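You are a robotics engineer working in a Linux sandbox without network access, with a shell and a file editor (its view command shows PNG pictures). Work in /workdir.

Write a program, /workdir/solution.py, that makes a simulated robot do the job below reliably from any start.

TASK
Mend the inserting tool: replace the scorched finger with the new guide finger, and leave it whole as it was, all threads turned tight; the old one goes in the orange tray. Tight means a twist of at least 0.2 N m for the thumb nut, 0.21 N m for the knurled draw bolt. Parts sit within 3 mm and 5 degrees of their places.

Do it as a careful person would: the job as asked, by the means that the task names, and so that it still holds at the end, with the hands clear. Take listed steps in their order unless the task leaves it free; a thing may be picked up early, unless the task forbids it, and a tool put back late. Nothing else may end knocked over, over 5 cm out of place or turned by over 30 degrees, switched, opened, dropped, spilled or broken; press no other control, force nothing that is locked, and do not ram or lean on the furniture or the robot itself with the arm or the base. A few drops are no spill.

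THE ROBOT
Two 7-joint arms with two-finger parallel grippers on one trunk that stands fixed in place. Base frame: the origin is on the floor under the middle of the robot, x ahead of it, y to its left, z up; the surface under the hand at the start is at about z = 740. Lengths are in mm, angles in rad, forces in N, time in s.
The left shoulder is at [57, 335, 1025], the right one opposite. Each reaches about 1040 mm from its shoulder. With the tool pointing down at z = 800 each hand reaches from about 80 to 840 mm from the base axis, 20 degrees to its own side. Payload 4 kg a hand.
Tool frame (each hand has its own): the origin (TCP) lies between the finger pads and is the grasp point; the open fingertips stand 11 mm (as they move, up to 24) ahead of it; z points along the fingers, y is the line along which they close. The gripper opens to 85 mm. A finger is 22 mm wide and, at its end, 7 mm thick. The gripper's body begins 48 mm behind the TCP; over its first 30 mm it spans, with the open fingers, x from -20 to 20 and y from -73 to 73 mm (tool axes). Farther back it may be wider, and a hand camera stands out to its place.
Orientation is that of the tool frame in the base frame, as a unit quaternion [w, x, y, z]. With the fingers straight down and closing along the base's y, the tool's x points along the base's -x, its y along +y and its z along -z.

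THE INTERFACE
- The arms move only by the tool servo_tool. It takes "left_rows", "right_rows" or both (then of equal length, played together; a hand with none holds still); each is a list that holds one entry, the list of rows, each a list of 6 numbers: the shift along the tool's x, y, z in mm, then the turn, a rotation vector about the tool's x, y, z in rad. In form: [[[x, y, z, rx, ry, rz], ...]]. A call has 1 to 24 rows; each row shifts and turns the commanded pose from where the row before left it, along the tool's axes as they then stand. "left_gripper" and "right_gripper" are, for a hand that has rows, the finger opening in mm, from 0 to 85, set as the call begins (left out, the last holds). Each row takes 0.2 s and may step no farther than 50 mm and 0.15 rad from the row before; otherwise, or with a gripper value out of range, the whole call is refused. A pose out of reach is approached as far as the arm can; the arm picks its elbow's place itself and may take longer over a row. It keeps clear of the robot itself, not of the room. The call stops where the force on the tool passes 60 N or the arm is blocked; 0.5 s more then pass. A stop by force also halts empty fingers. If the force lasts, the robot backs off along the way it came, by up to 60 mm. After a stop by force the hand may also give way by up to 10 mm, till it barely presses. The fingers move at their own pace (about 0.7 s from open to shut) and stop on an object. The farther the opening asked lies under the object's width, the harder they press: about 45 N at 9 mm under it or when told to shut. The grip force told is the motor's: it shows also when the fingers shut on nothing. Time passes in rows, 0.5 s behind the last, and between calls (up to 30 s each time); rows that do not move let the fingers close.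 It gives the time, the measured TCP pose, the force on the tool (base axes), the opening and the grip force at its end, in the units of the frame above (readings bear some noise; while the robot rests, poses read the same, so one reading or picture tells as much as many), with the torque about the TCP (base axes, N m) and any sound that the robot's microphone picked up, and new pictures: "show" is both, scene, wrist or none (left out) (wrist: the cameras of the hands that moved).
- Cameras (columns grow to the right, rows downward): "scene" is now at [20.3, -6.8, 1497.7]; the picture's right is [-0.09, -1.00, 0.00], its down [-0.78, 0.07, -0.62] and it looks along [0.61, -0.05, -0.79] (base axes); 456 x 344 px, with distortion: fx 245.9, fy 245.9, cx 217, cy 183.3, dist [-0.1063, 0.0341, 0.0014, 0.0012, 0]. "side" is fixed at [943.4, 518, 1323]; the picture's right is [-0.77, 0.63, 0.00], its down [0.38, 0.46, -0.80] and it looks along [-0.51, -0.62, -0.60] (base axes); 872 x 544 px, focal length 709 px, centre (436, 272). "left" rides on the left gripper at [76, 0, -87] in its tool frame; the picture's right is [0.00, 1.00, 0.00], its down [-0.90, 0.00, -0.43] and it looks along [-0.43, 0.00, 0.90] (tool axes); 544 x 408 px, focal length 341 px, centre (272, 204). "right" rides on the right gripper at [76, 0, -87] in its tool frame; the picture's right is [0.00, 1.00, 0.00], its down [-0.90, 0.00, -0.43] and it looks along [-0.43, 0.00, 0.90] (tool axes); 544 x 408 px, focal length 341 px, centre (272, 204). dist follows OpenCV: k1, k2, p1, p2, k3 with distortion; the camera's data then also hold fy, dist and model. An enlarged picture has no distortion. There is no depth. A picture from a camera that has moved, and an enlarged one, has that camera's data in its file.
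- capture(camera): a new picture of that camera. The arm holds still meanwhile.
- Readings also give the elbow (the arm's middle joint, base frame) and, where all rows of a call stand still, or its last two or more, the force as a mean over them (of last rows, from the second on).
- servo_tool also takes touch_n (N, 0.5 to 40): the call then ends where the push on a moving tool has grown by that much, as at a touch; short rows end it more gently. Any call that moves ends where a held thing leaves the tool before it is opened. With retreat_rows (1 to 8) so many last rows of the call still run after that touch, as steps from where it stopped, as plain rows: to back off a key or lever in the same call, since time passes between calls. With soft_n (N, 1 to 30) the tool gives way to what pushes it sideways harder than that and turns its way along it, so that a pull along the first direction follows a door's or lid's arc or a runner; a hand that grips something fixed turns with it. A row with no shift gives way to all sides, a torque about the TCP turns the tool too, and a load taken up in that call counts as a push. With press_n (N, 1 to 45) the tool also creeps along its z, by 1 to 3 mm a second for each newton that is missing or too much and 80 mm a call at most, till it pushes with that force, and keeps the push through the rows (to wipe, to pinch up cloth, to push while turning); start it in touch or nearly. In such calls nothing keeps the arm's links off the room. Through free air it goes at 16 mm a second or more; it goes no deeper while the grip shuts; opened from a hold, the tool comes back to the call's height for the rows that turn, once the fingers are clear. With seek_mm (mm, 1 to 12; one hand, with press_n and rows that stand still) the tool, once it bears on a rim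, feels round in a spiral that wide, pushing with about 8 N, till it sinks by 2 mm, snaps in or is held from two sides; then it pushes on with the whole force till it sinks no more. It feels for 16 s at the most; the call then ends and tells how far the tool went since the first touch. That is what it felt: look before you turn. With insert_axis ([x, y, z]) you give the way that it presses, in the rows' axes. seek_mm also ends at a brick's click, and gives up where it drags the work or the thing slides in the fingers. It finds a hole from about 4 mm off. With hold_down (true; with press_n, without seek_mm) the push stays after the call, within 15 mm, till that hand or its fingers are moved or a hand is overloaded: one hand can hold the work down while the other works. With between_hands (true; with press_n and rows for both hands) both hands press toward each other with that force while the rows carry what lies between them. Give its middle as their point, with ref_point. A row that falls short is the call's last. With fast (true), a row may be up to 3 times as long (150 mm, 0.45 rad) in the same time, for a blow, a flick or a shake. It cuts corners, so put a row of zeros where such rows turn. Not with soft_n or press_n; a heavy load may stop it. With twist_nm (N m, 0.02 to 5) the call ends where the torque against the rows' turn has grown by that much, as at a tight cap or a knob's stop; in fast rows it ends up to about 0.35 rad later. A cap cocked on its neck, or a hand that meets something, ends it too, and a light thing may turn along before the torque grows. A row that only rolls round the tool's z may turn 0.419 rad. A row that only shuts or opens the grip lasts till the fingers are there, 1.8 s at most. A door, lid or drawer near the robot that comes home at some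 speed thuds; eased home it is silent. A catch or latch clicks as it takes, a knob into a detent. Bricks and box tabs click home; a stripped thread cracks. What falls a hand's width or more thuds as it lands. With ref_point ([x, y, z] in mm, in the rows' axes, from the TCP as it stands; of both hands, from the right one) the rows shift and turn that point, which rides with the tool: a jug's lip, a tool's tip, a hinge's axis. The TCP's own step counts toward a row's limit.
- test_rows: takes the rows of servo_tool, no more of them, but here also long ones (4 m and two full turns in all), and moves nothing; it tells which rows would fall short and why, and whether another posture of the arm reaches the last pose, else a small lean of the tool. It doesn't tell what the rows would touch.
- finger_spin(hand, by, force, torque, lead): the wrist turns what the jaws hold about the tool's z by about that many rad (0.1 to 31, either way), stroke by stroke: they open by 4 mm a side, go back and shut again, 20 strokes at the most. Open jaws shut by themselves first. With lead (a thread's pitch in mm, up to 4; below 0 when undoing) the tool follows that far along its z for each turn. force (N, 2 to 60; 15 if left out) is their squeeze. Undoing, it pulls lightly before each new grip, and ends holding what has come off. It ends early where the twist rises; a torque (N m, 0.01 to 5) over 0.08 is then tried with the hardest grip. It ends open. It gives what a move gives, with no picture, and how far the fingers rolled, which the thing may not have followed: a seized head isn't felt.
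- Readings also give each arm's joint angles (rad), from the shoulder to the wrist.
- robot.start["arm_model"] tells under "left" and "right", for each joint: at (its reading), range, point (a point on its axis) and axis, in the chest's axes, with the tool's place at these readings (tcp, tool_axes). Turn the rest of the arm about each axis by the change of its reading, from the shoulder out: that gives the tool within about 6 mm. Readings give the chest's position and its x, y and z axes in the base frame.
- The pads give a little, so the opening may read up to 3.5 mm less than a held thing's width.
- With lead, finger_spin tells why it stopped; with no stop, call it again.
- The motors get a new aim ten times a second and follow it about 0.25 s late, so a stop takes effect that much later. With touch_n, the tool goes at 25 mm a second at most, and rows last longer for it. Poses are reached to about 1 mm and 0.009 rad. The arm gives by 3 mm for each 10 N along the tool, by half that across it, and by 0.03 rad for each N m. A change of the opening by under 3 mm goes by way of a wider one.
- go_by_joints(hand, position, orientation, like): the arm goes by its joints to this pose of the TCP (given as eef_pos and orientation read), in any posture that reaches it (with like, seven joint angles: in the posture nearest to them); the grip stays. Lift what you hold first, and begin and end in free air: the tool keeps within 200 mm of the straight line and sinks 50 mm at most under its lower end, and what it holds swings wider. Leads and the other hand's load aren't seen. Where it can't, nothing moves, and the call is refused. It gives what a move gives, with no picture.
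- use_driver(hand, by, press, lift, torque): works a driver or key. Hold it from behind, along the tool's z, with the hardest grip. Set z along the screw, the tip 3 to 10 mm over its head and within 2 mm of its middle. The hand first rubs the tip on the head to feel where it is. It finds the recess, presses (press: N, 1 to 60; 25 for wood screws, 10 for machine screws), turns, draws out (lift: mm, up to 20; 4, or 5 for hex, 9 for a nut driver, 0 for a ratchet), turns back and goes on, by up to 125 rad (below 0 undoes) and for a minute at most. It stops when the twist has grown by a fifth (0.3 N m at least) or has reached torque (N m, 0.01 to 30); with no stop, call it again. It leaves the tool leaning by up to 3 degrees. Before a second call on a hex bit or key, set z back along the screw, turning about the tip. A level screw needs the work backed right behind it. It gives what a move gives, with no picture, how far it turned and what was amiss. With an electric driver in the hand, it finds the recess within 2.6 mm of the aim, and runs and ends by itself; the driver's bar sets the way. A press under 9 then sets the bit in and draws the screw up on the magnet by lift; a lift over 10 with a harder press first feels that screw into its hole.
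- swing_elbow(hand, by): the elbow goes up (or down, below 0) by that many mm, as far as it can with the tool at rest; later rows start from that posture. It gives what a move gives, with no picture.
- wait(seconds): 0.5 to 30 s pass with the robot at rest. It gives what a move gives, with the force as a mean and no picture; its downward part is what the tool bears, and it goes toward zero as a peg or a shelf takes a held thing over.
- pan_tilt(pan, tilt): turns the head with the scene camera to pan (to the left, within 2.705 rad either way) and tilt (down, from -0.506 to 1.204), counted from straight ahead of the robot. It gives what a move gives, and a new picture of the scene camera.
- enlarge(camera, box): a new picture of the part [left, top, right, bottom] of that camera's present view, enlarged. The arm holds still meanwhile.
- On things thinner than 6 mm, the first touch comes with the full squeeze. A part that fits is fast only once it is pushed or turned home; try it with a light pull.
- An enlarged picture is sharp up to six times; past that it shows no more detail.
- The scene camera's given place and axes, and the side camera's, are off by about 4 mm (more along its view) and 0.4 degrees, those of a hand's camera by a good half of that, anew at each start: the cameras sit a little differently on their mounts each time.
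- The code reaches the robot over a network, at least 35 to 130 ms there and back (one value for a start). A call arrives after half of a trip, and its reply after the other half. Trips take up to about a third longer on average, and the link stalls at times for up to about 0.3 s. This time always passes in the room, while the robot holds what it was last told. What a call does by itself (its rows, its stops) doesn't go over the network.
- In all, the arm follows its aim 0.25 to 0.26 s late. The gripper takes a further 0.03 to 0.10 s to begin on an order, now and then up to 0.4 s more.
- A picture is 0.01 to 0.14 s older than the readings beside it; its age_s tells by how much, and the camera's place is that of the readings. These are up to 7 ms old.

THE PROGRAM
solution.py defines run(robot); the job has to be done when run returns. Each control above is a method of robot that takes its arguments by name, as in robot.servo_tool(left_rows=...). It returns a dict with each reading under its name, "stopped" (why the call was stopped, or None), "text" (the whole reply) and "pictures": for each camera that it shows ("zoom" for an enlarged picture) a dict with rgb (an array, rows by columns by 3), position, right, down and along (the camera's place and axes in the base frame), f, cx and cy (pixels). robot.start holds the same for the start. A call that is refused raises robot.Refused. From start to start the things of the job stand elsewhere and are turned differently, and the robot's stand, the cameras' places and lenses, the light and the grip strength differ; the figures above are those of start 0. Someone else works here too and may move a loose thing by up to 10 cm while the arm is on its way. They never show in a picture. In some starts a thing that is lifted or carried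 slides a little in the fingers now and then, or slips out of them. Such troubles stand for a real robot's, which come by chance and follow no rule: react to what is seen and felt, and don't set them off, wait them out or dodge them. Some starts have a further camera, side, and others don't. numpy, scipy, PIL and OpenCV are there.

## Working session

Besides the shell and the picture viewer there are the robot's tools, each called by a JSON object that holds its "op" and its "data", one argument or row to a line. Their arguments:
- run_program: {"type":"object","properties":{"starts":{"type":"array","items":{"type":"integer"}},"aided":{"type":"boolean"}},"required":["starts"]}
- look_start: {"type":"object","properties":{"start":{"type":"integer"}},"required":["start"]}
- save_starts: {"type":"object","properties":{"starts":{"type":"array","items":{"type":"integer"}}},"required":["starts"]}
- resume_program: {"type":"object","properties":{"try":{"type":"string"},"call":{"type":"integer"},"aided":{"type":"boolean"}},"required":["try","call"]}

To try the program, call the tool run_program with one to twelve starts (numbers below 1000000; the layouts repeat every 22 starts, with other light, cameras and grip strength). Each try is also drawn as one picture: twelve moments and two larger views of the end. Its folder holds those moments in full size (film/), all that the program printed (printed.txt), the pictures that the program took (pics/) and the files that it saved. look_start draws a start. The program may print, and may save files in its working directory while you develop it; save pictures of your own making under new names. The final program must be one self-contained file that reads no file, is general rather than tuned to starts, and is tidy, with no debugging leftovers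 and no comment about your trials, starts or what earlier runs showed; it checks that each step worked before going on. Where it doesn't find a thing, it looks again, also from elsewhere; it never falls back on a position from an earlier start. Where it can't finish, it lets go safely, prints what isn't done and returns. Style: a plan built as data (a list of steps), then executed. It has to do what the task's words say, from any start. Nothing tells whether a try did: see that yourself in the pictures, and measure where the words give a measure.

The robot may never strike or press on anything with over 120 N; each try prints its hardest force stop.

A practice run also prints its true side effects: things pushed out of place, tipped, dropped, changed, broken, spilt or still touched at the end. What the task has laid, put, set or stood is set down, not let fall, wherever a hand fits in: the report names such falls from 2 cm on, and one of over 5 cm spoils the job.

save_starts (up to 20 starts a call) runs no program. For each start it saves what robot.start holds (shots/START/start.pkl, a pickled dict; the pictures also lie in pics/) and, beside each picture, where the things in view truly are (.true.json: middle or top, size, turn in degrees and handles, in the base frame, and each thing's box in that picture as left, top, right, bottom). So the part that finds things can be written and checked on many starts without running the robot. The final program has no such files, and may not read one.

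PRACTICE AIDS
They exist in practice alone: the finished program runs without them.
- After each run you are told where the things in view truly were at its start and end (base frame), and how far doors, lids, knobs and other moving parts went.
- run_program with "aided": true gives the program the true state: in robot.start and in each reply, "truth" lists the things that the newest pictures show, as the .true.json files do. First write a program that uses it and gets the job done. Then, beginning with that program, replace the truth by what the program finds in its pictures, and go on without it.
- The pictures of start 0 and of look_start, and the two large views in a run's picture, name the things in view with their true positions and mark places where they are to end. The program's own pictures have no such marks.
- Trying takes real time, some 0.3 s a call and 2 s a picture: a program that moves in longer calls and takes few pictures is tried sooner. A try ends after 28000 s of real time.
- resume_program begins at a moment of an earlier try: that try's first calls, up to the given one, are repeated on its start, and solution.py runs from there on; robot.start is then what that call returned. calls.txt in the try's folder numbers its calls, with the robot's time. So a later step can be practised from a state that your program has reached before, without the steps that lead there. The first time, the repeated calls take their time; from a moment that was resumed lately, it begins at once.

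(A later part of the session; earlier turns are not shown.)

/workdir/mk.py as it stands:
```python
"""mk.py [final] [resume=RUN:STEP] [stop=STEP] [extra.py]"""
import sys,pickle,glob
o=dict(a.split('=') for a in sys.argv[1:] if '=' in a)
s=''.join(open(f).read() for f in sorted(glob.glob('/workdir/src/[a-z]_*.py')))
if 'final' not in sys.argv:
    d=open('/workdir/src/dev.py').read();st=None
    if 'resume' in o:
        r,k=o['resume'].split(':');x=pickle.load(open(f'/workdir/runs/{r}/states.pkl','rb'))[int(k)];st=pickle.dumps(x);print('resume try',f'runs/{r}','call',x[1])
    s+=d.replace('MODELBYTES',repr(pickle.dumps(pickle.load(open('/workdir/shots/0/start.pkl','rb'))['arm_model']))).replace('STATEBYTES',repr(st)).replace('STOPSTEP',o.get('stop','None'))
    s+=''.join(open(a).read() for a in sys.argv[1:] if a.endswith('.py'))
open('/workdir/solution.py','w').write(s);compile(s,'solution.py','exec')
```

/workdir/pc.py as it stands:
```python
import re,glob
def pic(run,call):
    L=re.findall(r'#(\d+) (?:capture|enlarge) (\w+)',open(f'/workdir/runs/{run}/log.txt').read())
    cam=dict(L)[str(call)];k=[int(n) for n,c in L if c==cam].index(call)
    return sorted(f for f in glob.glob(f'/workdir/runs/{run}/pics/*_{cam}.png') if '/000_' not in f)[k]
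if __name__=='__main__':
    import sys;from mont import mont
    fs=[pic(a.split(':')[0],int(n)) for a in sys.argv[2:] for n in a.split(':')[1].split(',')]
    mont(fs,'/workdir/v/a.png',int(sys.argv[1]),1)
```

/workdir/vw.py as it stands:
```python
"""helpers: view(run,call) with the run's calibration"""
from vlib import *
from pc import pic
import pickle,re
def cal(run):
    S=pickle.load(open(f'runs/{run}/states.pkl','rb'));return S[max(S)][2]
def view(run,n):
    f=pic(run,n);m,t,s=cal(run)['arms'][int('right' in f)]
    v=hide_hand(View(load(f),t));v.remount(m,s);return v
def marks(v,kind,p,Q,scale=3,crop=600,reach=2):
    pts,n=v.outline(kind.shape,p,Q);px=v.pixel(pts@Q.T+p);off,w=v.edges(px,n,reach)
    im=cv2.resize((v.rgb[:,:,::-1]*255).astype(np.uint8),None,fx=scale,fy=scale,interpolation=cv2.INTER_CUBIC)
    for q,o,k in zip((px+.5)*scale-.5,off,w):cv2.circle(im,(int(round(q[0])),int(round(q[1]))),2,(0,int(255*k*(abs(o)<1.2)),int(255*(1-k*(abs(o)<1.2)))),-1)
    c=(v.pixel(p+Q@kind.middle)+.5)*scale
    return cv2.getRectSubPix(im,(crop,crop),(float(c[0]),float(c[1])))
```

```bash
cd /workdir; cat src/dev.py sc.py sw.py ed.py; cat sl.sh; cat mockall.sh
```

```text
import time, pickle, json, traceback, sys, builtins
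np.set_printoptions(precision=1,suppress=True,linewidth=200)
MODEL=pickle.loads(MODELBYTES)
STATE=STATEBYTES
STOP=STOPSTEP
LOG=open('log.txt','w',buffering=1)
def log(*a): builtins.print(*a,file=LOG)
def print(*a): builtins.print(*a,flush=True);log('!!',*a)
class Logged:
    def __init__(s,robot):
        s._r=robot;s.start=dict(robot.start);s.Refused=robot.Refused;s.n=0;s.seen={};s.loads=[];s.truth=s.start.get('truth');s.t=0;s.aided='truth' in s.start
        s.start.setdefault('arm_model',MODEL)
    def __getattr__(s,name):
        f=getattr(s._r,name)
        def g(**k):
            try:r=f(**k)
            except s.Refused as e:
                log('  REFUSED',name,e,k);raise
            s.n+=1;s.t=r.get('time_s',s.t)
            if r.get('truth'):
                s.truth=r['truth']
                for t in s.truth:
                    if 'centre' in t and ('leaflet' in t['name'] or 'tray' in t['name']):
                        o=s.seen.setdefault(t['name'],t['centre'])
                        if 2<norm(np.array(o)-t['centre'])<200:print('MOVED',t['name'],o,t['centre'],'by call',s.n);s.seen[t['name']]=t['centre']
            if name in('enlarge','capture','test_rows','pan_tilt'):
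                log(f'  #{s.n} {name}',k.get('camera'),k.get('box'));return r
            h=k.get('hand') or ('left' if 'left_rows' in k else 'right')
            w,x,y,z=r[h+'_orientation'];R=Rotation.from_quat([x,y,z,w]).as_matrix()
            extra=[l[:110] for l in r['text'].split('\n') if l and not l.startswith(('left_','right_','chest','head','time_s','left joints','right joints'))]
            o={a:(len(b[0]) if a.endswith('rows') else (round(b,2) if isinstance(b,float) else b)) for a,b in k.items() if a!='hand'}
            o=' '.join(f"{a.replace('left_','').replace('right_','')[:5]}={b}" for a,b in o.items())
            log(f"  #{s.n} [{r['time_s']}] {h[0]} {o}:",np.array(r[h+'_eef_pos']),'lean',np.degrees(R[:2,2]),'y%.0f'%np.degrees(np.arctan2(R[1,0],R[0,0])),'F',np.array(r.get(h+'_mean force',r[h+'_force'])),'T',r[h+'_wrist_torque'][2],'op',r[h+'_opening'],round(r[h+'_grasp_force']),'j7 %.1f'%r[h+'_joint angles'][6],'el',np.round(10*np.array(r[h+'_joint angles'][:3])).astype(int),np.round(r[h+'_elbow']).astype(int),*extra)
            return r
        return g
def true_of(lg,thing):
    if thing is None:return ''
    key={'first nut':'nut','second nut':'nut','new finger':'guide finger','tray':'tray','holder':'zzz'}.get(thing.name,thing.name)
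    c=[t for t in lg.truth or [] if 'centre' in t and key in t['name']]
    if not c:return ''
    t=min(c,key=lambda t:norm(np.array(t['centre'])-thing.middle))
    return f"TRUE-belief {np.array(t['centre'])-thing.middle} at {t['centre']} yaw {t['yaw']} (belief {np.degrees(bearing(thing.Q[:,0])):.0f}) tilt {t['tilt']} (belief {tilt_of(thing.Q)})"
def dump(w):
    return dict(arms=[(a.mount,a.table,a.shift) for a in w.arms],arm=w.arms.index(w.arm) if w.arm else None,turns=w.turns,
      bench=w.bench and (w.bench.cells[60,60],np.packbits(w.bench.bare),[(t.name,[k for k,v in globals().items() if v is t.kind][0],t.p,t.Q,t.seat,t.place) for t in w.bench.things.values()]))
def restore(w,d):
    for a,(m,t,s) in zip(w.arms,d['arms']):a.mount,a.table,a.shift=m,t,s;a.p=a.p+s;a.resync()
    w.arm=None if d['arm'] is None else w.arms[d['arm']];w.turns=d['turns']
    c,bare,things=d['bench'];w.bench=Bench(c);w.bench.bare=np.unpackbits(bare)[:121*121].reshape(121,121)>0
    for n,k,p,Q,seat,place in things:w.bench.add(Thing(n,globals()[k],p,Q,seat,place))
    w.body=w.bench.things["tool's body"];w.bench.raise_unknown()
def instrument(w,lg):
    def wrap(name,before=None,after=None):
        f=getattr(w,name)
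        def g(*a,**k):
            if before:before(*a,**k)
            t=time.time();r=f(*a,**k)
            if after:after(r,time.time()-t,*a,**k)
            return r
        setattr(w,name,g)
    def refresh(*a):
        if lg.aided:
            try:lg.capture(camera='side')
            except lg.Refused:pass
    def chose(m,dt,thing,place):
        g=m.goal;hp,R=m.grip.hand(g.p,g.Q);sp,S=m.grip.hand(thing.p,thing.Q)
        log(f'> choose {thing.name} {thing.place}->{g.place} {m.arm.side} exact {m.grip.exact} gripyaw {np.degrees(m.grip.yaw):.0f} tilt {np.degrees(np.arccos(np.clip(-m.grip.axes[2,2],-1,1))):.0f} off {m.grip.offset} to {g.p} yaw {np.degrees(bearing(g.Q[:,0])):.0f} tilt {np.degrees(np.arccos(np.clip(g.Q[2,2],-1,1))):.0f} posture',np.array(m.arm.posture(sp,S)),np.array(m.arm.posture(hp,R)),f'{dt:.1f}s','gaps %.1f %.1f'%tuple(clearance(hand_boxes(m.grip.opening),a,b,w.bench.obstacles(thing)) for a,b in((sp,S),(hp,R))))
    wrap('choose',after=chose)
    wrap('take',before=lambda th,g:(refresh(),log('> take',th.name,th.place,true_of(lg,th))),after=lambda r,dt,th,g:log('> taken',th.name,true_of(lg,th)))
    wrap('lower',before=lambda *a,**k:log('> lower',true_of(lg,w.arm.held)),after=lambda r,dt,*a,**k:log(f'> height {r:.1f}'))
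    def lg_go(r,dt,place):log('> released',last[0].name,true_of(lg,last[0]))
    last=[None]
    wrap('let_go',before=lambda place:last.__setitem__(0,w.arm.held),after=lg_go)
    wrap('locate',after=lambda r,dt,th:log('> located',th.name,th.place,th.p,true_of(lg,th),f'{dt:.0f}s'))
    wrap('study',before=lambda th:log('> study',th.name,th.middle,'tilt',tilt_of(th.Q)))
    wrap('calibrate',after=lambda r,dt,v:log('> calibrated',w.arm.side,w.body.p,np.degrees(bearing(w.body.Q[:,0])).round(2),w.arm.mount[:3],np.degrees(w.arm.mount[3:]),w.arm.shift))
    wrap('recover',before=lambda th:(refresh(),log('> recover',th.name,th.place,true_of(lg,th))))
    G=globals()
    def spy(name):
        f=G[name]
        def g(*a):
            r=f(*a);log(f'> {name} {r[0]:.2f}',r[1],'tilt',tilt_of(r[2]),f'(match {a[2]:.2f})' if name=='sighting' else '');return r
        G[name]=g
    spy('sighting');spy('from_two_sides')
    def inspect(f=w.inspect,fp=fit_pose):
        spy('fit_pose');f();G['fit_pose']=fp
    w.inspect=inspect
    for a in w.arms:
        def look(a=a,f=a.look):
            if a.held:lg.loads.append((lg.n+1,a.held.name,kind_name(a.held.kind),a.side,a.p,a.R,a.opening,a.held.p,a.held.Q,a.mount,a.table,a.shift));pickle.dump(lg.loads,open('loads.pkl','wb'))
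            v=f()
            if a.held:log('> load',a.held.name,true_of(lg,a.held))
            return v
        a.look=look
    if 'scenario' in G:scenario(w,lg,wrap)
def tilt_of(Q):return round(np.degrees(np.arccos(np.clip(Q[2,2],-1,1))))
def kind_name(kind):return [k for k,v in globals().items() if v is kind][0]
def run(robot):
    lg=Logged(robot);w=Worker(lg);first=0
    if STATE:
        first,lg.n,d=pickle.loads(STATE);restore(w,d)
    instrument(w,lg);states={};times=[]
    for index,(skill,*names) in list(enumerate(PLAN))[first:STOP]:
        log(f'=== {index} {skill} {names} call {lg.n} t={lg.t}');t0=lg.t
        states[index]=(index,lg.n,dump(w));pickle.dump(states,open('states.pkl','wb'))
        try:getattr(w,skill)(*names)
        except Exception as e:
            log(traceback.format_exc());print(f'FAILED step {index} {skill} {names} call {lg.n}: {type(e).__name__} {e}');w.stand_down();break
    else:
        states[index+1]=(index+1,lg.n,dump(w));pickle.dump(states,open('states.pkl','wb'));print('done',lg.t,lg.n,{k:round(v) for k,v in w.turns.items()})


import os
EVENTS={  # start: (name, goal of the step, share of the way at which it is let go)
 66:[('draw bolt','table',.4),('first nut','table',.15),('scorched finger','tray',.4),('guide cap','tool',.7)],
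 67:[('guide cap','table',.45),('second nut','table',.5),('new finger','tool',.4),('draw bolt','tool',.6)],
 68:[('stripper','table',.4),('first nut','table',.3),('clamp ring','table',.25),('new finger','tool',.75),('stripper','tool',.6)],
 69:[('guide cap','table',.25),('stripper','table',.7),('scorched finger','tray',.2),('second nut','tool',.8),('first nut','tool',.6)],
 70:[('draw bolt','table',.2),('second nut','table',.25),('clamp ring','tool',.75),('stripper','tool',.85)],
 71:[('first nut','table',.6),('scorched finger','tray',.8),('new finger','tool',.15),('guide cap','tool',.9),('draw bolt','tool',.85)]}
def scenario(w,lg,wrap):
    m=[x for x in (os.getcwd(),) if 'start' in x]
    todo=list(EVENTS.get(int(m[0].split('start')[-1].split('/')[0]),[])) if m else [];now={}
    wrap('bring',before=lambda name,place:now.update(step=(name,place)))
    for a in w.arms:
        def servo(poses,opening=None,a=a,f=a.servo,**k):
            ev=[e for e in todo if e[:2]==now.get('step')]
            if ev and a.held and not k:
                d=np.array([norm(flat(p-a.aim_p)) for p,R in poses])
                if d[-1]>60:
                    todo.remove(ev[0]);i=max(int(np.argmax(d>=ev[0][2]*d[-1])),1);f(poses[:i]);print('TEST drop',a.held.name,'at',a.held.middle)
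                    h,a.held=a.held,None;f(poses[i:i+1],min(a.opening+9,85));f([(a.aim_p,a.aim_R)],0);a.held=h;a.follow_load()
            return f(poses,opening,**k)
        a.servo=servo


import os
SWIVEL={92:16,80:16,81:-16,82:8,84:30,85:0,86:22,87:5,88:-8,89:12}
def scenario(w,lg,wrap):
    n=int(os.getcwd().split('start')[-1].split('/')[0]);todo=[SWIVEL.get(n,0)];f=w.take
    def take(thing,grip):
        if thing.kind is BOLT and lying(thing.Q) and todo[0]:
            a=np.radians(todo[0]);todo[0]=0
            tilt=np.arccos(-grip.axes[2,2]);head=np.array([0,0,90.])
            T=turn(-a*unit(np.cross(grip.axes[:,2],UP)))
            g=replace(grip,offset=head+T@(grip.offset-head),axes=T@grip.axes)
            f(thing,g);h=w.arm.hold
            w.arm.hold=replace(h,offset=head+T.T@(h.offset-head),axes=T.T@h.axes);print('TEST swivel',np.degrees(a).round(),np.degrees(np.arccos(-g.axes[2,2])).round())
        else:f(thing,grip)
    w.take=take
def sub(p,*pairs):
    p='/workdir/src/'+p;s=open(p).read()
    for a,b in zip(pairs[::2],pairs[1::2]):
        assert s.count(a)==1,(p,a,s.count(a));s=s.replace(a,b)
    open(p,'w').write(s)
def between(p,a,b,new):
    p='/workdir/src/'+p;s=open(p).read();i=s.index(a);j=s.index(b,i) if b else len(s);open(p,'w').write(s[:i]+new+s[j:])
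#!/bin/bash
# sl.sh run from to
awk -v a="^=== $2 " -v b="^=== $3 " '$0~a{f=1} $0~b{f=0} f' runs/$1/log.txt | sed -e 's/ el \[[^]]*\] \[[^]]*\]//' -e 's/stopped in row/STOP/' -e 's/([a-z]* hand): the force on the tool changed.*//' -e 's/([a-z]* hand): the torque grew.*/tq/' | cut -c1-${4:-175}
#!/bin/bash
seq 0 21 | OMP_NUM_THREADS=1 xargs -P2 -I{} sh -c "python3 mock.py {} $* > mockout/{}.txt 2>&1"
for i in $(seq 0 21); do echo "$i: $(tail -4 mockout/$i.txt | cut -c1-150 | tr '\n' '|')"; done
```

```bash
cd /workdir; python3 mk.py final; cp solution.py sol_050.py; cp -r src src_050; grep -n "> choose\|^===\|^!!\|> located\|> recover" runs/050_start66/log.txt | tail -60 | cut -c1-260
```

```text
505:> choose scorched finger flange->tray left exact False gripyaw 90 tilt 90 off [ 0.  22.5 34. ] to [591.8 -83.  743.1] yaw -45 tilt 70 posture [135.6   0.8   1.7] [45.8  1.3 -1.4] 0.2s gaps -1.4 9.0
521:> located tray table [ 563.6 -117.7  736.4] TRUE-belief [-0.6 -1.3  3.6] at [563.0, -119.0, 755.0] yaw -3.0 (belief -3) tilt 0 (belief 0) 3s
522:> choose scorched finger hand->tray left exact False gripyaw 90 tilt 90 off [ 0.  23.3 33.4] to [591.2 -90.1 743.4] yaw -45 tilt 70 posture [31.1  1.6  2. ] [42.3  1.3 -1.4] 0.0s gaps 20.0 9.6
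534:=== 13 check_lies ['scorched finger', 'tray'] call 354 t=700.5
547:> located scorched finger tray [ 538.1 -142.8  747.1] TRUE-belief [ 0.1 -1.   3.2] at [565.0, -116.0, 748.0] yaw -135.0 (belief -134) tilt 93 (belief 93) 8s
548:=== 14 bring ['new finger', 'tool'] call 360 t=712.9
549:> choose new finger holder->tool left exact True gripyaw 90 tilt 12 off [-0.  -3.  76.2] to [587.7 110.9 757.4] yaw 150 tilt 0 posture [33.8  1.2 -0.8] [140.8   1.1   1.7] 0.0s gaps 14.8 0.4
553:> located holder table [ 665.4 -109.2  738.9]  2s
554:> choose new finger holder->tool left exact True gripyaw 90 tilt 12 off [-0.  -3.  76.2] to [587.7 110.9 757.4] yaw 150 tilt 0 posture [33.8  1.2 -0.9] [140.8   1.1   1.7] 0.0s gaps 14.6 0.4
565:> choose new finger hand->tool left exact True gripyaw 90 tilt 12 off [ 0.  -3.  75.1] to [587.7 110.9 757.4] yaw 150 tilt 0 posture [19.5  1.4 -0.8] [141.3   1.1   1.7] 0.0s gaps 20.0 0.2
578:=== 15 bring ['clamp ring', 'tool'] call 379 t=743.0
579:> choose clamp ring table->tool left exact True gripyaw 180 tilt 0 off [ 0.   0.  22.3] to [604.9 100.8 776.9] yaw 90 tilt 0 posture [229.2   0.8  -0.3] [138.3   1.    0.9] 0.0s gaps 6.1 10.3
583:> located clamp ring table [563.1 368.6 738.9] TRUE-belief [-0.1 -0.6  1.1] at [563.0, 368.0, 746.0] yaw 0.0 (belief 180) tilt 0 (belief 0) 1s
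584:> choose clamp ring table->tool left exact True gripyaw 180 tilt 0 off [ 0.   0.  22.3] to [604.9 100.8 776.9] yaw 90 tilt 0 posture [228.6   0.8  -0.3] [138.3   1.    0.9] 0.0s gaps 6.0 10.3
594:> choose clamp ring hand->tool left exact True gripyaw 180 tilt 0 off [ 0.3 -0.  23.2] to [604.9 100.8 776.9] yaw 90 tilt 0 posture [227.7   0.8  -0.3] [138.    1.    0.9] 0.0s gaps 20.0 11.2
606:=== 16 bring ['second nut', 'tool'] call 396 t=770.9
607:> choose second nut table->tool left exact True gripyaw 270 tilt 0 off [ 0.   0.  28.6] to [605.1 162.8 794.9] yaw -33 tilt 0 posture [204.4   0.8   0.3] [155.    1.    1.6] 0.2s gaps 4.0 11.1
611:> located second nut table [581.3 248.9 738.9] TRUE-belief [-0.3 -0.9  0.6] at [581.0, 248.0, 748.0] yaw 83.0 (belief 45) tilt 0 (belief 0) 1s
612:> choose second nut table->tool left exact True gripyaw 270 tilt 0 off [ 0.   0.  28.6] to [605.1 162.8 794.9] yaw -33 tilt 0 posture [205.1   0.8   0.3] [155.    1.    1.6] 0.2s gaps 4.0 11.1
623:> choose second nut hand->tool left exact True gripyaw 270 tilt 0 off [ 0.   0.8 28.9] to [605.1 162.8 794.9] yaw -33 tilt 0 posture [204.9   0.8   0.3] [154.1   1.    1.6] 0.0s gaps 19.4 11.4
635:=== 17 screw_on ['second nut'] call 414 t=800.0
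687:=== 18 bring ['first nut', 'tool'] call 465 t=917.6
688:> choose first nut table->table left exact False gripyaw 330 tilt 140 off [-12.    6.9 -11.6] to [446.6 -44.8 751. ] yaw -30 tilt 90 posture [38.   1.6 -0.9] [196.6   0.9   2.3] 5.2s gaps 2.1 1.7
693:> located first nut table [526.6 -26.4 757.1] TRUE-belief [-0.6 -0.6 -0.6] at [526.0, -27.0, 748.0] yaw 149.0 (belief -180) tilt 180 (belief 180) 5s
694:> choose first nut table->table left exact False gripyaw 330 tilt 140 off [-12.    6.9 -11.6] to [446.6 -44.8 751. ] yaw -30 tilt 90 posture [37.8  1.6 -0.9] [196.6   0.9   2.3] 5.1s gaps 2.2 1.7
703:!! the fingers did not find the first nut; trying again
716:> located first nut table [517.9 -32.5 757.3] TRUE-belief [ 0.1 -0.5 -0.8] at [518.0, -33.0, 748.0] yaw 132.0 (belief 180) tilt 180 (belief 180) 8s
717:> choose first nut table->table left exact False gripyaw 90 tilt 130 off [ 0.  16.6 -8.9] to [449.8 -47.9 751. ] yaw -60 tilt 90 posture [260.9   0.6   2.5] [102.8   1.3  -0.9] 6.1s gaps 3.1 2.9
721:> located first nut table [517.9 -32.3 757.3] TRUE-belief [ 0.1 -0.7 -0.8] at [518.0, -33.0, 748.0] yaw 132.0 (belief 180) tilt 180 (belief 180) 4s
722:> choose first nut table->table left exact False gripyaw 90 tilt 130 off [ 0.  16.6 -8.9] to [449.8 -47.9 751. ] yaw -60 tilt 90 posture [261.    0.6   2.5] [102.8   1.3  -0.9] 6.0s gaps 3.1 2.9
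734:> choose first nut hand->table left exact False gripyaw 90 tilt 130 off [-0.  16.2 -9.2] to [449.7 -47.9 751. ] yaw -60 tilt 90 posture [263.4   0.6   2.5] [103.9   1.3  -0.9] 0.3s gaps 18.2 2.5
745:> choose first nut table->table left exact False gripyaw 90 tilt 130 off [ 0.  16.6 -8.9] to [449.7 -47.9 751. ] yaw -60 tilt 90 posture [102.6   1.3  -0.9] [103.4   1.3  -0.9] 0.7s gaps 2.9 2.9
749:> located first nut table [449.9 -45.4 751. ] TRUE-belief [ 1.  -0.7  2. ] at [444.0, -51.0, 753.0] yaw -59.0 (belief -55) tilt 90 (belief 90) 2s
750:> choose first nut table->table left exact False gripyaw 90 tilt 130 off [ 0.  16.6 -8.9] to [449.3 -47.2 751. ] yaw -55 tilt 90 posture [119.3   1.2  -0.9] [119.1   1.2  -0.9] 0.7s gaps 2.9 2.9
762:> choose first nut hand->table left exact False gripyaw 90 tilt 130 off [ 0.  16.9 -8.7] to [449.4 -47.3 751. ] yaw -55 tilt 90 posture [121.2   1.2  -1. ] [118.3   1.2  -0.9] 0.1s gaps 11.3 3.2
773:> choose first nut table->table left exact False gripyaw 90 tilt 130 off [ 0.  16.6 -8.9] to [449.4 -47.3 751. ] yaw -55 tilt 90 posture [118.5   1.2  -0.9] [118.8   1.2  -0.9] 0.7s gaps 2.9 2.9
777:> located first nut table [450.9 -50.2 751. ] TRUE-belief [ 0.9 -0.7  2. ] at [445.0, -56.0, 753.0] yaw -58.0 (belief -53) tilt 90 (belief 90) 2s
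778:> choose first nut table->table left exact False gripyaw 90 tilt 130 off [ 0.  16.6 -8.9] to [449.2 -47.  751. ] yaw -53 tilt 90 posture [122.    1.2  -1. ] [124.9   1.2  -1. ] 0.7s gaps 2.9 2.9
786:> choose first nut hand->table left exact False gripyaw 90 tilt 130 off [-0.  14.7 -9.4] to [449.2 -47.  751. ] yaw -53 tilt 90 posture [121.4   1.2  -1. ] [124.9   1.2  -1. ] 0.4s gaps 11.7 1.1
797:> choose first nut table->table left exact False gripyaw 90 tilt 130 off [ 0.  16.6 -8.9] to [449.2 -47.  751. ] yaw -53 tilt 90 posture [125.2   1.2  -1. ] [124.9   1.2  -1. ] 0.7s gaps 2.9 2.9
801:> located first nut table [448.2 -45.6 751. ] TRUE-belief [ 0.6 -1.3  2. ] at [442.0, -52.0, 753.0] yaw -57.0 (belief -53) tilt 90 (belief 90) 2s
802:> choose first nut table->table left exact False gripyaw 90 tilt 130 off [ 0.  16.6 -8.9] to [449.2 -47.  751. ] yaw -53 tilt 90 posture [126.9   1.2  -1. ] [125.4   1.2  -1. ] 0.7s gaps 2.9 2.9
812:> choose first nut hand->table left exact False gripyaw 90 tilt 130 off [-0.  17.4 -9.3] to [449.2 -47.  751. ] yaw -53 tilt 90 posture [127.5   1.2  -1. ] [125.2   1.2  -1. ] 0.1s gaps 13.0 3.8
823:> choose first nut table->table left exact False gripyaw 90 tilt 130 off [ 0.  16.6 -8.9] to [449.2 -47.  751. ] yaw -53 tilt 90 posture [125.    1.2  -1. ] [125.4   1.2  -1. ] 0.7s gaps 2.9 2.9
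827:> located first nut table [446.3 -43.4 751. ] TRUE-belief [ 0.5 -0.6  2. ] at [440.0, -49.0, 753.0] yaw -58.0 (belief -54) tilt 90 (belief 90) 3s
828:> choose first nut table->table left exact False gripyaw 90 tilt 130 off [ 0.  16.6 -8.9] to [449.3 -47.1 751. ] yaw -54 tilt 90 posture [126.5   1.2  -0.9] [122.3   1.2  -1. ] 0.7s gaps 2.9 2.9
840:> choose first nut hand->table left exact False gripyaw 90 tilt 130 off [ 0.  15.7 -8.9] to [449.3 -47.1 751. ] yaw -54 tilt 90 posture [126.5   1.2  -1. ] [121.9   1.2  -1. ] 0.2s gaps 14.1 2.1
851:> choose first nut table->table left exact False gripyaw 90 tilt 130 off [ 0.  16.6 -8.9] to [449.3 -47.1 751. ] yaw -54 tilt 90 posture [122.3   1.2  -1. ] [122.1   1.2  -1. ] 0.7s gaps 2.9 2.9
855:> located first nut table [448.7 -46.1 751. ] TRUE-belief [ 1.  -0.7  2. ] at [443.0, -52.0, 753.0] yaw -56.0 (belief -52) tilt 90 (belief 90) 2s
856:> choose first nut table->table left exact False gripyaw 90 tilt 130 off [ 0.  16.6 -8.9] to [449.1 -46.9 751. ] yaw -52 tilt 90 posture [129.7   1.2  -1. ] [129.1   1.2  -1. ] 0.7s gaps 2.9 2.9
868:> choose first nut hand->table left exact False gripyaw 90 tilt 130 off [-0.  16.5 -8.8] to [449.1 -46.9 751. ] yaw -52 tilt 90 posture [131.4   1.2  -1. ] [129.7   1.2  -1. ] 0.2s gaps 14.6 2.8
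879:> choose first nut table->table left exact False gripyaw 90 tilt 130 off [ 0.  16.6 -8.9] to [449.1 -46.9 751. ] yaw -52 tilt 90 posture [129.1   1.2  -1. ] [129.3   1.2  -1. ] 0.7s gaps 2.9 2.9
883:> located first nut table [449.1 -45.7 751. ] TRUE-belief [ 0.5 -1.   2. ] at [443.0, -52.0, 753.0] yaw -55.0 (belief -51) tilt 90 (belief 90) 2s
884:> choose first nut table->table left exact False gripyaw 90 tilt 130 off [ 0.  16.6 -8.9] to [449.  -46.8 751. ] yaw -51 tilt 90 posture [132.6   1.1  -1. ] [132.3   1.1  -1. ] 0.7s gaps 2.9 2.9
893:> choose first nut hand->table left exact False gripyaw 90 tilt 130 off [ 0.  16.  -9.3] to [449.  -46.8 751. ] yaw -51 tilt 90 posture [133.    1.2  -1. ] [132.3   1.1  -1. ] 0.2s gaps 14.3 2.3
904:> choose first nut table->table left exact False gripyaw 90 tilt 130 off [ 0.  16.6 -8.9] to [449.  -46.8 751. ] yaw -51 tilt 90 posture [131.8   1.2  -1. ] [132.7   1.1  -1. ] 0.7s gaps 2.9 2.9
908:> located first nut table [449.2 -46.  751. ] TRUE-belief [ 0.5 -0.6  2. ] at [443.0, -52.0, 753.0] yaw -54.0 (belief -51) tilt 90 (belief 90) 3s
909:> choose first nut table->table left exact False gripyaw 90 tilt 130 off [ 0.  16.6 -8.9] to [449.  -46.8 751. ] yaw -51 tilt 90 posture [131.1   1.2  -1. ] [130.9   1.2  -1. ] 0.7s gaps 2.9 2.9
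921:> choose first nut hand->table left exact False gripyaw 90 tilt 130 off [-0.  17.  -9.4] to [449.  -46.8 751. ] yaw -51 tilt 90 posture [131.3   1.2  -1. ] [130.5   1.2  -1. ] 0.1s gaps 13.0 3.4
943:!! FAILED step 18 bring ['first nut', 'tool'] call 608: Trouble the first nut could not be brought to the tool
```

```bash
cd /workdir; grep -n "> choose\|^===\|^!!\|> located\|> recover" runs/050_start71/log.txt | tail -50 | cut -c1-260; cat t6.py t7.py
```

```text
343:> located scorched finger table [ 582.5 -105.   743.4] TRUE-belief [-0.4 -0.6 -0.4] at [558.0, -136.0, 743.0] yaw -38.0 (belief -38) tilt 90 (belief 90) 7s
344:> choose scorched finger table->tray left exact False gripyaw -90 tilt 90 off [-0.  22.5 62. ] to [471.9 -94.6 745.4] yaw -68 tilt 70 posture [49.3  1.2  1.3] [119.    1.1   2. ] 0.1s gaps 1.4 18.6
348:> located scorched finger table [ 583.3 -105.   743.4] TRUE-belief [-1.1 -0.7 -0.4] at [558.0, -136.0, 743.0] yaw -38.0 (belief -38) tilt 90 (belief 90) 1s
349:> choose scorched finger table->tray left exact False gripyaw -90 tilt 90 off [-0.  22.5 62. ] to [471.9 -94.6 745.4] yaw -68 tilt 70 posture [48.9  1.2  1.3] [119.    1.1   2. ] 0.1s gaps 1.4 18.6
362:> located tray table [ 435.4 -110.   737.1] TRUE-belief [-0.4 -0.   2.9] at [435.0, -110.0, 755.0] yaw -135.0 (belief 45) tilt 0 (belief 0) 2s
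363:> choose scorched finger hand->tray left exact False gripyaw -90 tilt 90 off [-0.  22.3 62.2] to [471.4 -95.  744.1] yaw -68 tilt 70 posture [112.9   1.3   1.4] [119.1   1.1   2. ] 0.0s gaps 20.0 18.5
374:=== 13 check_lies ['scorched finger', 'tray'] call 267 t=596.7
387:> located scorched finger tray [471.6 -95.1 743.5] TRUE-belief [-0.8 -0.1  3.5] at [435.0, -110.0, 747.0] yaw -67.0 (belief -68) tilt 90 (belief 90) 6s
388:=== 14 bring ['new finger', 'tool'] call 273 t=605.3
389:> choose new finger holder->tool left exact True gripyaw 180 tilt 8 off [ 9.  -0.  76.4] to [706.3  86.3 758.4] yaw 105 tilt 0 posture [21.4  1.5 -1.7] [63.2  1.2  0.9] 0.1s gaps 20.0 1.8
393:> located holder table [ 605.4 -124.3  740. ]  2s
394:> choose new finger holder->tool left exact True gripyaw 180 tilt 8 off [ 9.  -0.  76.4] to [706.3  86.3 758.4] yaw 105 tilt 0 posture [21.1  1.5 -1.7] [63.2  1.2  0.9] 0.1s gaps 20.0 1.8
403:> choose new finger hand->tool left exact True gripyaw 180 tilt 8 off [ 8.8 -0.  76.8] to [706.3  86.3 758.4] yaw 105 tilt 0 posture [ 8.7  1.6 -1.6] [63.   1.2  0.9] 0.0s gaps 20.0 1.4
406:!! TEST drop new finger at [618.2 -97.7 897. ]
409:!! the new finger slipped out of the hand; trying again
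411:> recover new finger lost TRUE-belief [ -34.9   49.3 -152.7] at [590.0, -35.0, 744.0] yaw -109.0 (belief -158) tilt 93 (belief 2)
426:> located new finger table [578.5 -71.1 746.5] TRUE-belief [-1.4 -0.3 -0.3] at [590.0, -35.0, 744.0] yaw -109.0 (belief -109) tilt 93 (belief 93) 7s
427:> choose new finger table->table left exact False gripyaw 180 tilt 90 off [-22.5   0.   34. ] to [567.3 -87.1 746.6] yaw -49 tilt 93 posture [92.4  1.1  1.1] [128.6   0.9  -0.1] 1.3s gaps 2.0 2.0
431:> located new finger table [578.3 -70.7 746.5] TRUE-belief [-1.2 -0.8 -0.3] at [590.0, -35.0, 744.0] yaw -109.0 (belief -109) tilt 93 (belief 93) 2s
432:> choose new finger table->table left exact False gripyaw 180 tilt 90 off [-22.5   0.   34. ] to [567.3 -87.2 746.6] yaw -49 tilt 93 posture [92.8  1.1  1.1] [128.6   0.9  -0.1] 1.3s gaps 2.0 2.0
440:> choose new finger hand->table left exact False gripyaw 180 tilt 90 off [-21.2   0.   34.5] to [567.7 -86.8 746.6] yaw -49 tilt 93 posture [91.7  1.1  1.1] [129.2   0.9  -0.1] 0.2s gaps 16.1 0.7
452:> choose new finger table->table left exact False gripyaw 180 tilt 90 off [-22.5   0.   34. ] to [567.7 -86.8 746.6] yaw -49 tilt 93 posture [128.1   0.9  -0.1] [128.7   0.9  -0.1] 1.2s gaps 2.0 2.0
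456:> located new finger table [568.7 -88.5 746.6] TRUE-belief [-0.4  0.2 -0.4] at [543.0, -59.0, 744.0] yaw -49.0 (belief -49) tilt 93 (belief 93) 2s
457:> choose new finger table->table left exact False gripyaw 180 tilt 90 off [-22.5   0.   34. ] to [567.5 -87.  746.6] yaw -49 tilt 93 posture [126.8   0.9  -0.1] [128.6   0.9  -0.1] 1.3s gaps 2.0 2.0
467:> choose new finger hand->table left exact False gripyaw 180 tilt 90 off [-21.5  -0.   34.4] to [567.2 -87.3 746.6] yaw -50 tilt 93 posture [126.2   1.   -0.1] [129.1   0.9  -0.1] 0.2s gaps 17.1 1.0
478:> choose new finger table->table left exact False gripyaw 180 tilt 90 off [-22.5   0.   34. ] to [567.2 -87.3 746.6] yaw -50 tilt 93 posture [128.9   0.9  -0.1] [128.6   0.9  -0.1] 1.3s gaps 2.0 2.0
482:> located new finger table [567.1 -87.2 746.6] TRUE-belief [-0.3 -0.5 -0.4] at [542.0, -58.0, 744.0] yaw -50.0 (belief -50) tilt 93 (belief 93) 2s
483:> choose new finger table->table left exact False gripyaw 180 tilt 90 off [-22.5   0.   34. ] to [566.9 -87.5 746.6] yaw -50 tilt 93 posture [128.6   0.9  -0.1] [128.6   0.9  -0.1] 1.4s gaps 2.0 2.0
494:> choose new finger hand->table left exact False gripyaw 180 tilt 90 off [-22.   -0.   34.6] to [566.4 -87.9 746.6] yaw -51 tilt 93 posture [126.9   1.   -0.1] [129.1   0.9  -0. ] 0.2s gaps 17.4 1.5
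505:> choose new finger table->table left exact False gripyaw 180 tilt 90 off [-22.5   0.   34. ] to [566.4 -87.9 746.6] yaw -51 tilt 93 posture [129.1   0.9  -0. ] [128.5   0.9  -0. ] 1.3s gaps 2.0 2.0
509:> located new finger table [566.3 -86.7 746.6] TRUE-belief [-0.3 -0.6 -0.3] at [542.0, -57.0, 744.0] yaw -51.0 (belief -52) tilt 93 (belief 93) 2s
510:> choose new finger table->table left exact False gripyaw 180 tilt 90 off [-22.5   0.   34. ] to [566.2 -88.1 746.6] yaw -52 tilt 93 posture [129.2   0.9  -0. ] [128.5   0.9  -0. ] 1.3s gaps 2.0 2.0
520:> choose new finger hand->table left exact False gripyaw 180 tilt 90 off [-22.    0.   34.5] to [566.5 -87.8 746.6] yaw -51 tilt 93 posture [127.9   1.   -0. ] [129.    0.9  -0.1] 0.2s gaps 17.4 1.5
531:> choose new finger table->table left exact False gripyaw 180 tilt 90 off [-22.5   0.   34. ] to [566.5 -87.8 746.6] yaw -51 tilt 93 posture [129.    0.9  -0.1] [128.5   0.9  -0.1] 1.3s gaps 2.0 2.0
535:> located new finger table [566.5 -87.3 746.6] TRUE-belief [-0.4 -0.  -0.4] at [542.0, -57.0, 744.0] yaw -51.0 (belief -52) tilt 93 (belief 93) 2s
536:> choose new finger table->table left exact False gripyaw 180 tilt 90 off [-22.5   0.   34. ] to [566.2 -88.  746.6] yaw -52 tilt 93 posture [128.8   0.9  -0. ] [128.5   0.9  -0. ] 1.3s gaps 2.0 2.0
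546:> choose new finger hand->table left exact False gripyaw 180 tilt 90 off [-23.3   0.   33.6] to [566.  -88.2 746.6] yaw -52 tilt 93 posture [128.   1.  -0.] [128.    0.9  -0. ] 0.1s gaps 15.9 2.8
557:> choose new finger table->table left exact False gripyaw 180 tilt 90 off [-22.5   0.   34. ] to [566.  -88.2 746.6] yaw -52 tilt 93 posture [128.9   0.9  -0. ] [128.5   0.9  -0. ] 1.3s gaps 2.0 2.0
561:> located new finger table [566.1 -87.4 746.6] TRUE-belief [-0.3 -1.  -0.3] at [542.0, -58.0, 744.0] yaw -52.0 (belief -52) tilt 93 (belief 93) 2s
562:> choose new finger table->table left exact False gripyaw 180 tilt 90 off [-22.5   0.   34. ] to [566.  -88.2 746.6] yaw -52 tilt 93 posture [128.9   0.9  -0. ] [128.5   0.9  -0. ] 1.3s gaps 2.0 2.0
573:> choose new finger hand->table left exact False gripyaw 180 tilt 90 off [-21.9   0.   34.3] to [566.3 -88.  746.6] yaw -51 tilt 93 posture [126.2   1.   -0. ] [128.4   0.9  -0. ] 0.2s gaps 15.8 1.5
584:> choose new finger table->table left exact False gripyaw 180 tilt 90 off [-22.5   0.   34. ] to [566.3 -88.  746.6] yaw -51 tilt 93 posture [128.6   0.9  -0. ] [128.5   0.9  -0. ] 1.3s gaps 2.0 2.0
588:> located new finger table [566.8 -87.1 746.6] TRUE-belief [-0.8 -0.3 -0.3] at [542.0, -57.0, 744.0] yaw -52.0 (belief -52) tilt 93 (belief 93) 2s
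589:> choose new finger table->table left exact False gripyaw 180 tilt 90 off [-22.5   0.   34. ] to [566.2 -88.1 746.6] yaw -52 tilt 93 posture [128.6   0.9  -0. ] [128.5   0.9  -0. ] 1.3s gaps 2.0 2.0
600:> choose new finger hand->table left exact False gripyaw 180 tilt 90 off [-21.4   0.   34. ] to [567.5 -87.  746.6] yaw -49 tilt 93 posture [128.8   1.   -0. ] [129.1   0.9  -0.1] 0.2s gaps 17.0 0.9
611:> choose new finger table->table left exact False gripyaw 180 tilt 90 off [-22.5   0.   34. ] to [567.5 -87.  746.6] yaw -49 tilt 93 posture [129.    0.9  -0.1] [128.6   0.9  -0.1] 1.3s gaps 2.0 2.0
615:> located new finger table [567.1 -85.9 746.6] TRUE-belief [ 0.1 -0.5 -0.3] at [542.0, -57.0, 744.0] yaw -49.0 (belief -49) tilt 93 (belief 93) 2s
616:> choose new finger table->table left exact False gripyaw 180 tilt 90 off [-22.5   0.   34. ] to [567.4 -87.  746.6] yaw -49 tilt 93 posture [129.6   0.9  -0.1] [128.6   0.9  -0.1] 1.3s gaps 2.0 2.0
627:> choose new finger hand->table left exact False gripyaw 180 tilt 90 off [-22.6  -0.   34. ] to [567.6 -86.9 746.6] yaw -49 tilt 93 posture [129.2   1.   -0.1] [128.8   0.9  -0.1] 0.2s gaps 17.1 2.1
649:!! FAILED step 14 bring ['new finger', 'tool'] call 417: Trouble the new finger could not be brought to the tool
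"""offline test of the two-view study"""
from sv import *
def studies(runs):
    for run in runs:
        L=open(f'runs/{run}/log.txt').read().split('\n');caps=[]
        for i,l in enumerate(L):
            if l.startswith('=== '):step=int(l.split()[1])
            m=re.match(r'> study (.*?) \[(.*?)\]',l)
            if m:name,mid,caps=m[1],np.array(m[2].split(),float),[]
            m=re.match(r'  #(\d+) capture (left|right)',l)
            if m:caps.append(int(m[1]))
            if l.startswith('> from_two'):
                t=re.search(r'at \[(.*?)\] yaw (\S+) .* tilt (\d+)',L[i+1]) if L[i+1].startswith('> located') else None
                yield run,step,name,mid,caps[-2:],l[17:21],t and np.array(eval(t[1])),t and (float(t[2]),int(t[3]))
def one(c):
    run,step,name,mid,caps,old,tp,ta=c
    b=bench_of(run,step);th=b.things[name];th.place='lost';V=[view(run,k) for k in caps];z=b.things["tool's body"].p[2]
    s,p,Q=from_two_sides(V,[b.taken(v) for v in V],th.kind,mid,[z]+[pc.points[:,2].max() for pc in b.pieces() if pc.floor])
    return f"{run[-7:]} {caps[0]} {name[:10]:10} old {old} new {s:.2f} err {None if tp is None else (p+Q@th.kind.middle-tp).round(1)} tilt {np.degrees(np.arccos(np.clip(Q[2,2],-1,1))):.0f} dir {np.degrees(bearing(Q[:,2])):.0f} true {ta}"
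if __name__=='__main__':
    from multiprocessing import Pool
    C=list(studies(sorted(os.path.basename(r) for r in glob.glob('runs/'+sys.argv[1]+'_*'))))
    for r in Pool(2).imap(one,C):print(r,flush=True)
"""offline test of the wide search"""
from sv import *
def one(c):
    run,step,call,name,tp,ta=c
    if run=='034_start68' and name=='first nut':tp=np.array([412,404,752.])
    if tp is None:return None
    b=bench_of(run,step);th=b.things[name];th.place='lost';v=view(run,call);k=th.kind;t=time.time()
    pl=v.search(k,[Q for r in k.rests for Q in k.attitudes(r)],b.things["tool's body"].p[2],b.taken(v),b.table_test())
    F=best_first(sighting(v,k,*p) for p in pl[:4])
    return f"{run[-7:]} {call} {name[:10]:10} vis {int(v.shows(v.pixel(tp[None]))[0])} "+' '.join(f"{s:.2f}@{norm(flat(p+Q@k.middle-tp)):.0f}" for s,p,Q in F)+f' {time.time()-t:.1f}s'
if __name__=='__main__':
    from multiprocessing import Pool
    C=cases(sorted(os.path.basename(r) for r in glob.glob('runs/'+sys.argv[1]+'_*')))
    for r in Pool(2).imap(one,C):
        if r:print(r,flush=True)
```

```bash
cd /workdir; grep -n "> \|^===\|^!!" runs/050_start68/log.txt | tail -42 | cut -c1-200; python3 pc.py 3 050_start68:97,99,101,103,105,107; cat sv.py
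```

```text
151:> sighting 0.06 [509.7 710.4 758. ] tilt 98 (match 0.58)
152:> sighting 0.07 [388.7 625.1 740.1] tilt 0 (match 0.50)
153:> sighting 0.03 [506.2 602.8 740.1] tilt 0 (match 0.49)
154:> sighting 0.09 [399.  662.4 758. ] tilt 98 (match 0.48)
157:> sighting 0.10 [396.5 646.4 758. ] tilt 98 (match 0.60)
158:> sighting 0.10 [502.9 588.5 758. ] tilt 98 (match 0.55)
159:> sighting 0.08 [532.4 661.2 758. ] tilt 98 (match 0.55)
160:> sighting 0.10 [394.9 646.4 758. ] tilt 98 (match 0.52)
163:> sighting 0.10 [517.3 639.7 758. ] tilt 98 (match 0.57)
164:> sighting 0.08 [499.1 602.1 758. ] tilt 98 (match 0.54)
165:> sighting 0.14 [397.7 671.7 740.1] tilt 0 (match 0.49)
166:> sighting 0.00 [502.9 686.3 758. ] tilt 98 (match 0.24)
169:> sighting 0.18 [394.  636.9 758. ] tilt 98 (match 0.55)
170:> sighting 0.08 [529.9 618.5 758. ] tilt 98 (match 0.52)
171:> sighting 0.09 [412.8 599.9 740.1] tilt 0 (match 0.50)
172:> sighting 0.15 [651.4 847.  758. ] tilt 98 (match 0.44)
173:> study stripper [404.6 670.4 752.9] tilt 98
178:> from_two_sides 0.09 [410.9 656.6 760.5] tilt 98 
179:> study stripper [650.3 811.9 752.9] tilt 98
186:> from_two_sides 0.16 [642.9 766.6 771.6] tilt 98 
189:> sighting 0.34 [389.6 652.6 740.1] tilt 0 (match 0.65)
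190:> sighting 0.05 [440.5 730.4 758. ] tilt 98 (match 0.42)
191:> sighting 0.00 [492.6 724.8 758. ] tilt 98 (match 0.27)
192:> study stripper [389.6 652.6 775.6] tilt 0
197:> from_two_sides 0.11 [390.9 659.8 753.8] tilt 0 
201:> sighting 0.08 [408.1 584.5 758. ] tilt 98 (match 0.48)
202:> sighting 0.09 [399.5 600.7 758. ] tilt 98 (match 0.41)
203:> sighting 0.25 [383.5 654.2 758. ] tilt 98 (match 0.41)
204:> sighting 0.09 [203.2 534.6 758. ] tilt 98 (match 0.34)
207:> sighting 0.17 [400.9 626.3 758. ] tilt 98 (match 0.46)
208:> sighting 0.14 [400.1 632.3 758. ] tilt 98 (match 0.46)
209:> sighting 0.11 [474.7 585.5 740.1] tilt 0 (match 0.45)
210:> sighting 0.05 [518.2 693.7 758. ] tilt 98 (match 0.44)
213:> sighting 0.08 [507.3 692.  740.1] tilt 0 (match 0.52)
214:> sighting 0.16 [659.7 849.1 758. ] tilt 98 (match 0.46)
215:> sighting 0.00 [381.3 648.3 758. ] tilt 98 (match 0.28)
216:> sighting 0.00 [390.3 692.4 758. ] tilt 98 (match 0.26)
219:> sighting 0.05 [404.5 696.9 740.1] tilt 0 (match 0.45)
220:> sighting 0.29 [393.  646.6 740.1] tilt 0 (match 0.41)
221:> sighting 0.12 [208.5 844.4 758. ] tilt 98 (match 0.36)
222:> sighting 0.09 [207.7 989.6 758. ] tilt 98 (match 0.35)
240:!! FAILED step 5 bring ['stripper', 'table'] call 130: Trouble the stripper is nowhere to be seen
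"""search cases from logs: (run, step, call of wide view, name, true centre)"""
from vw import *
for _f in('d_arm','e_bench'):exec(open(f'/workdir/src/{_f}.py').read())
def bench_of(run,step):
    d=pickle.load(open(f'runs/{run}/states.pkl','rb'))[step][2];c,bare,things=d['bench'];b=Bench(c);b.bare=np.unpackbits(bare)[:121*121].reshape(121,121)>0
    for n,k,p,Q,seat,place in things:b.add(Thing(n,globals()[k],p,Q,seat,place))
    b.raise_unknown();return b
def cases(runs):
    out=[]
    for run in runs:
        L=open(f'runs/{run}/log.txt').read().split('\n');step=None;last=None;cur=None
        for i,l in enumerate(L):
            if l.startswith('=== '):step=int(l.split()[1])
            m=re.match(r'  #(\d+) capture (left|right)',l)
            if m:last=int(m[1])
            m=re.match(r'> recover (.*?) lost',l) or re.match(r'!! the (.*?) is not as it was left',l) or re.match(r'!! the fingers did not find the (.*?);',l)
            if m:cur=m[1]
            if l.startswith('> sighting') and cur:
                t=next((re.search(r'at \[(.*?)\] yaw (\S+) .* tilt (\d+)',x) for x in L[i:] if x.startswith('> located '+cur) and 'TRUE' in x),None)
                out.append((run,step,last,cur,t and np.array(eval(t[1])),t and (float(t[2]),int(t[3]))))
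            if l.startswith('> located') and cur and cur in l:cur=None
    return out
if __name__=='__main__':
    for c in cases(sorted(os.path.basename(r) for r in glob.glob('runs/03[34]_*'))):print(c)
```

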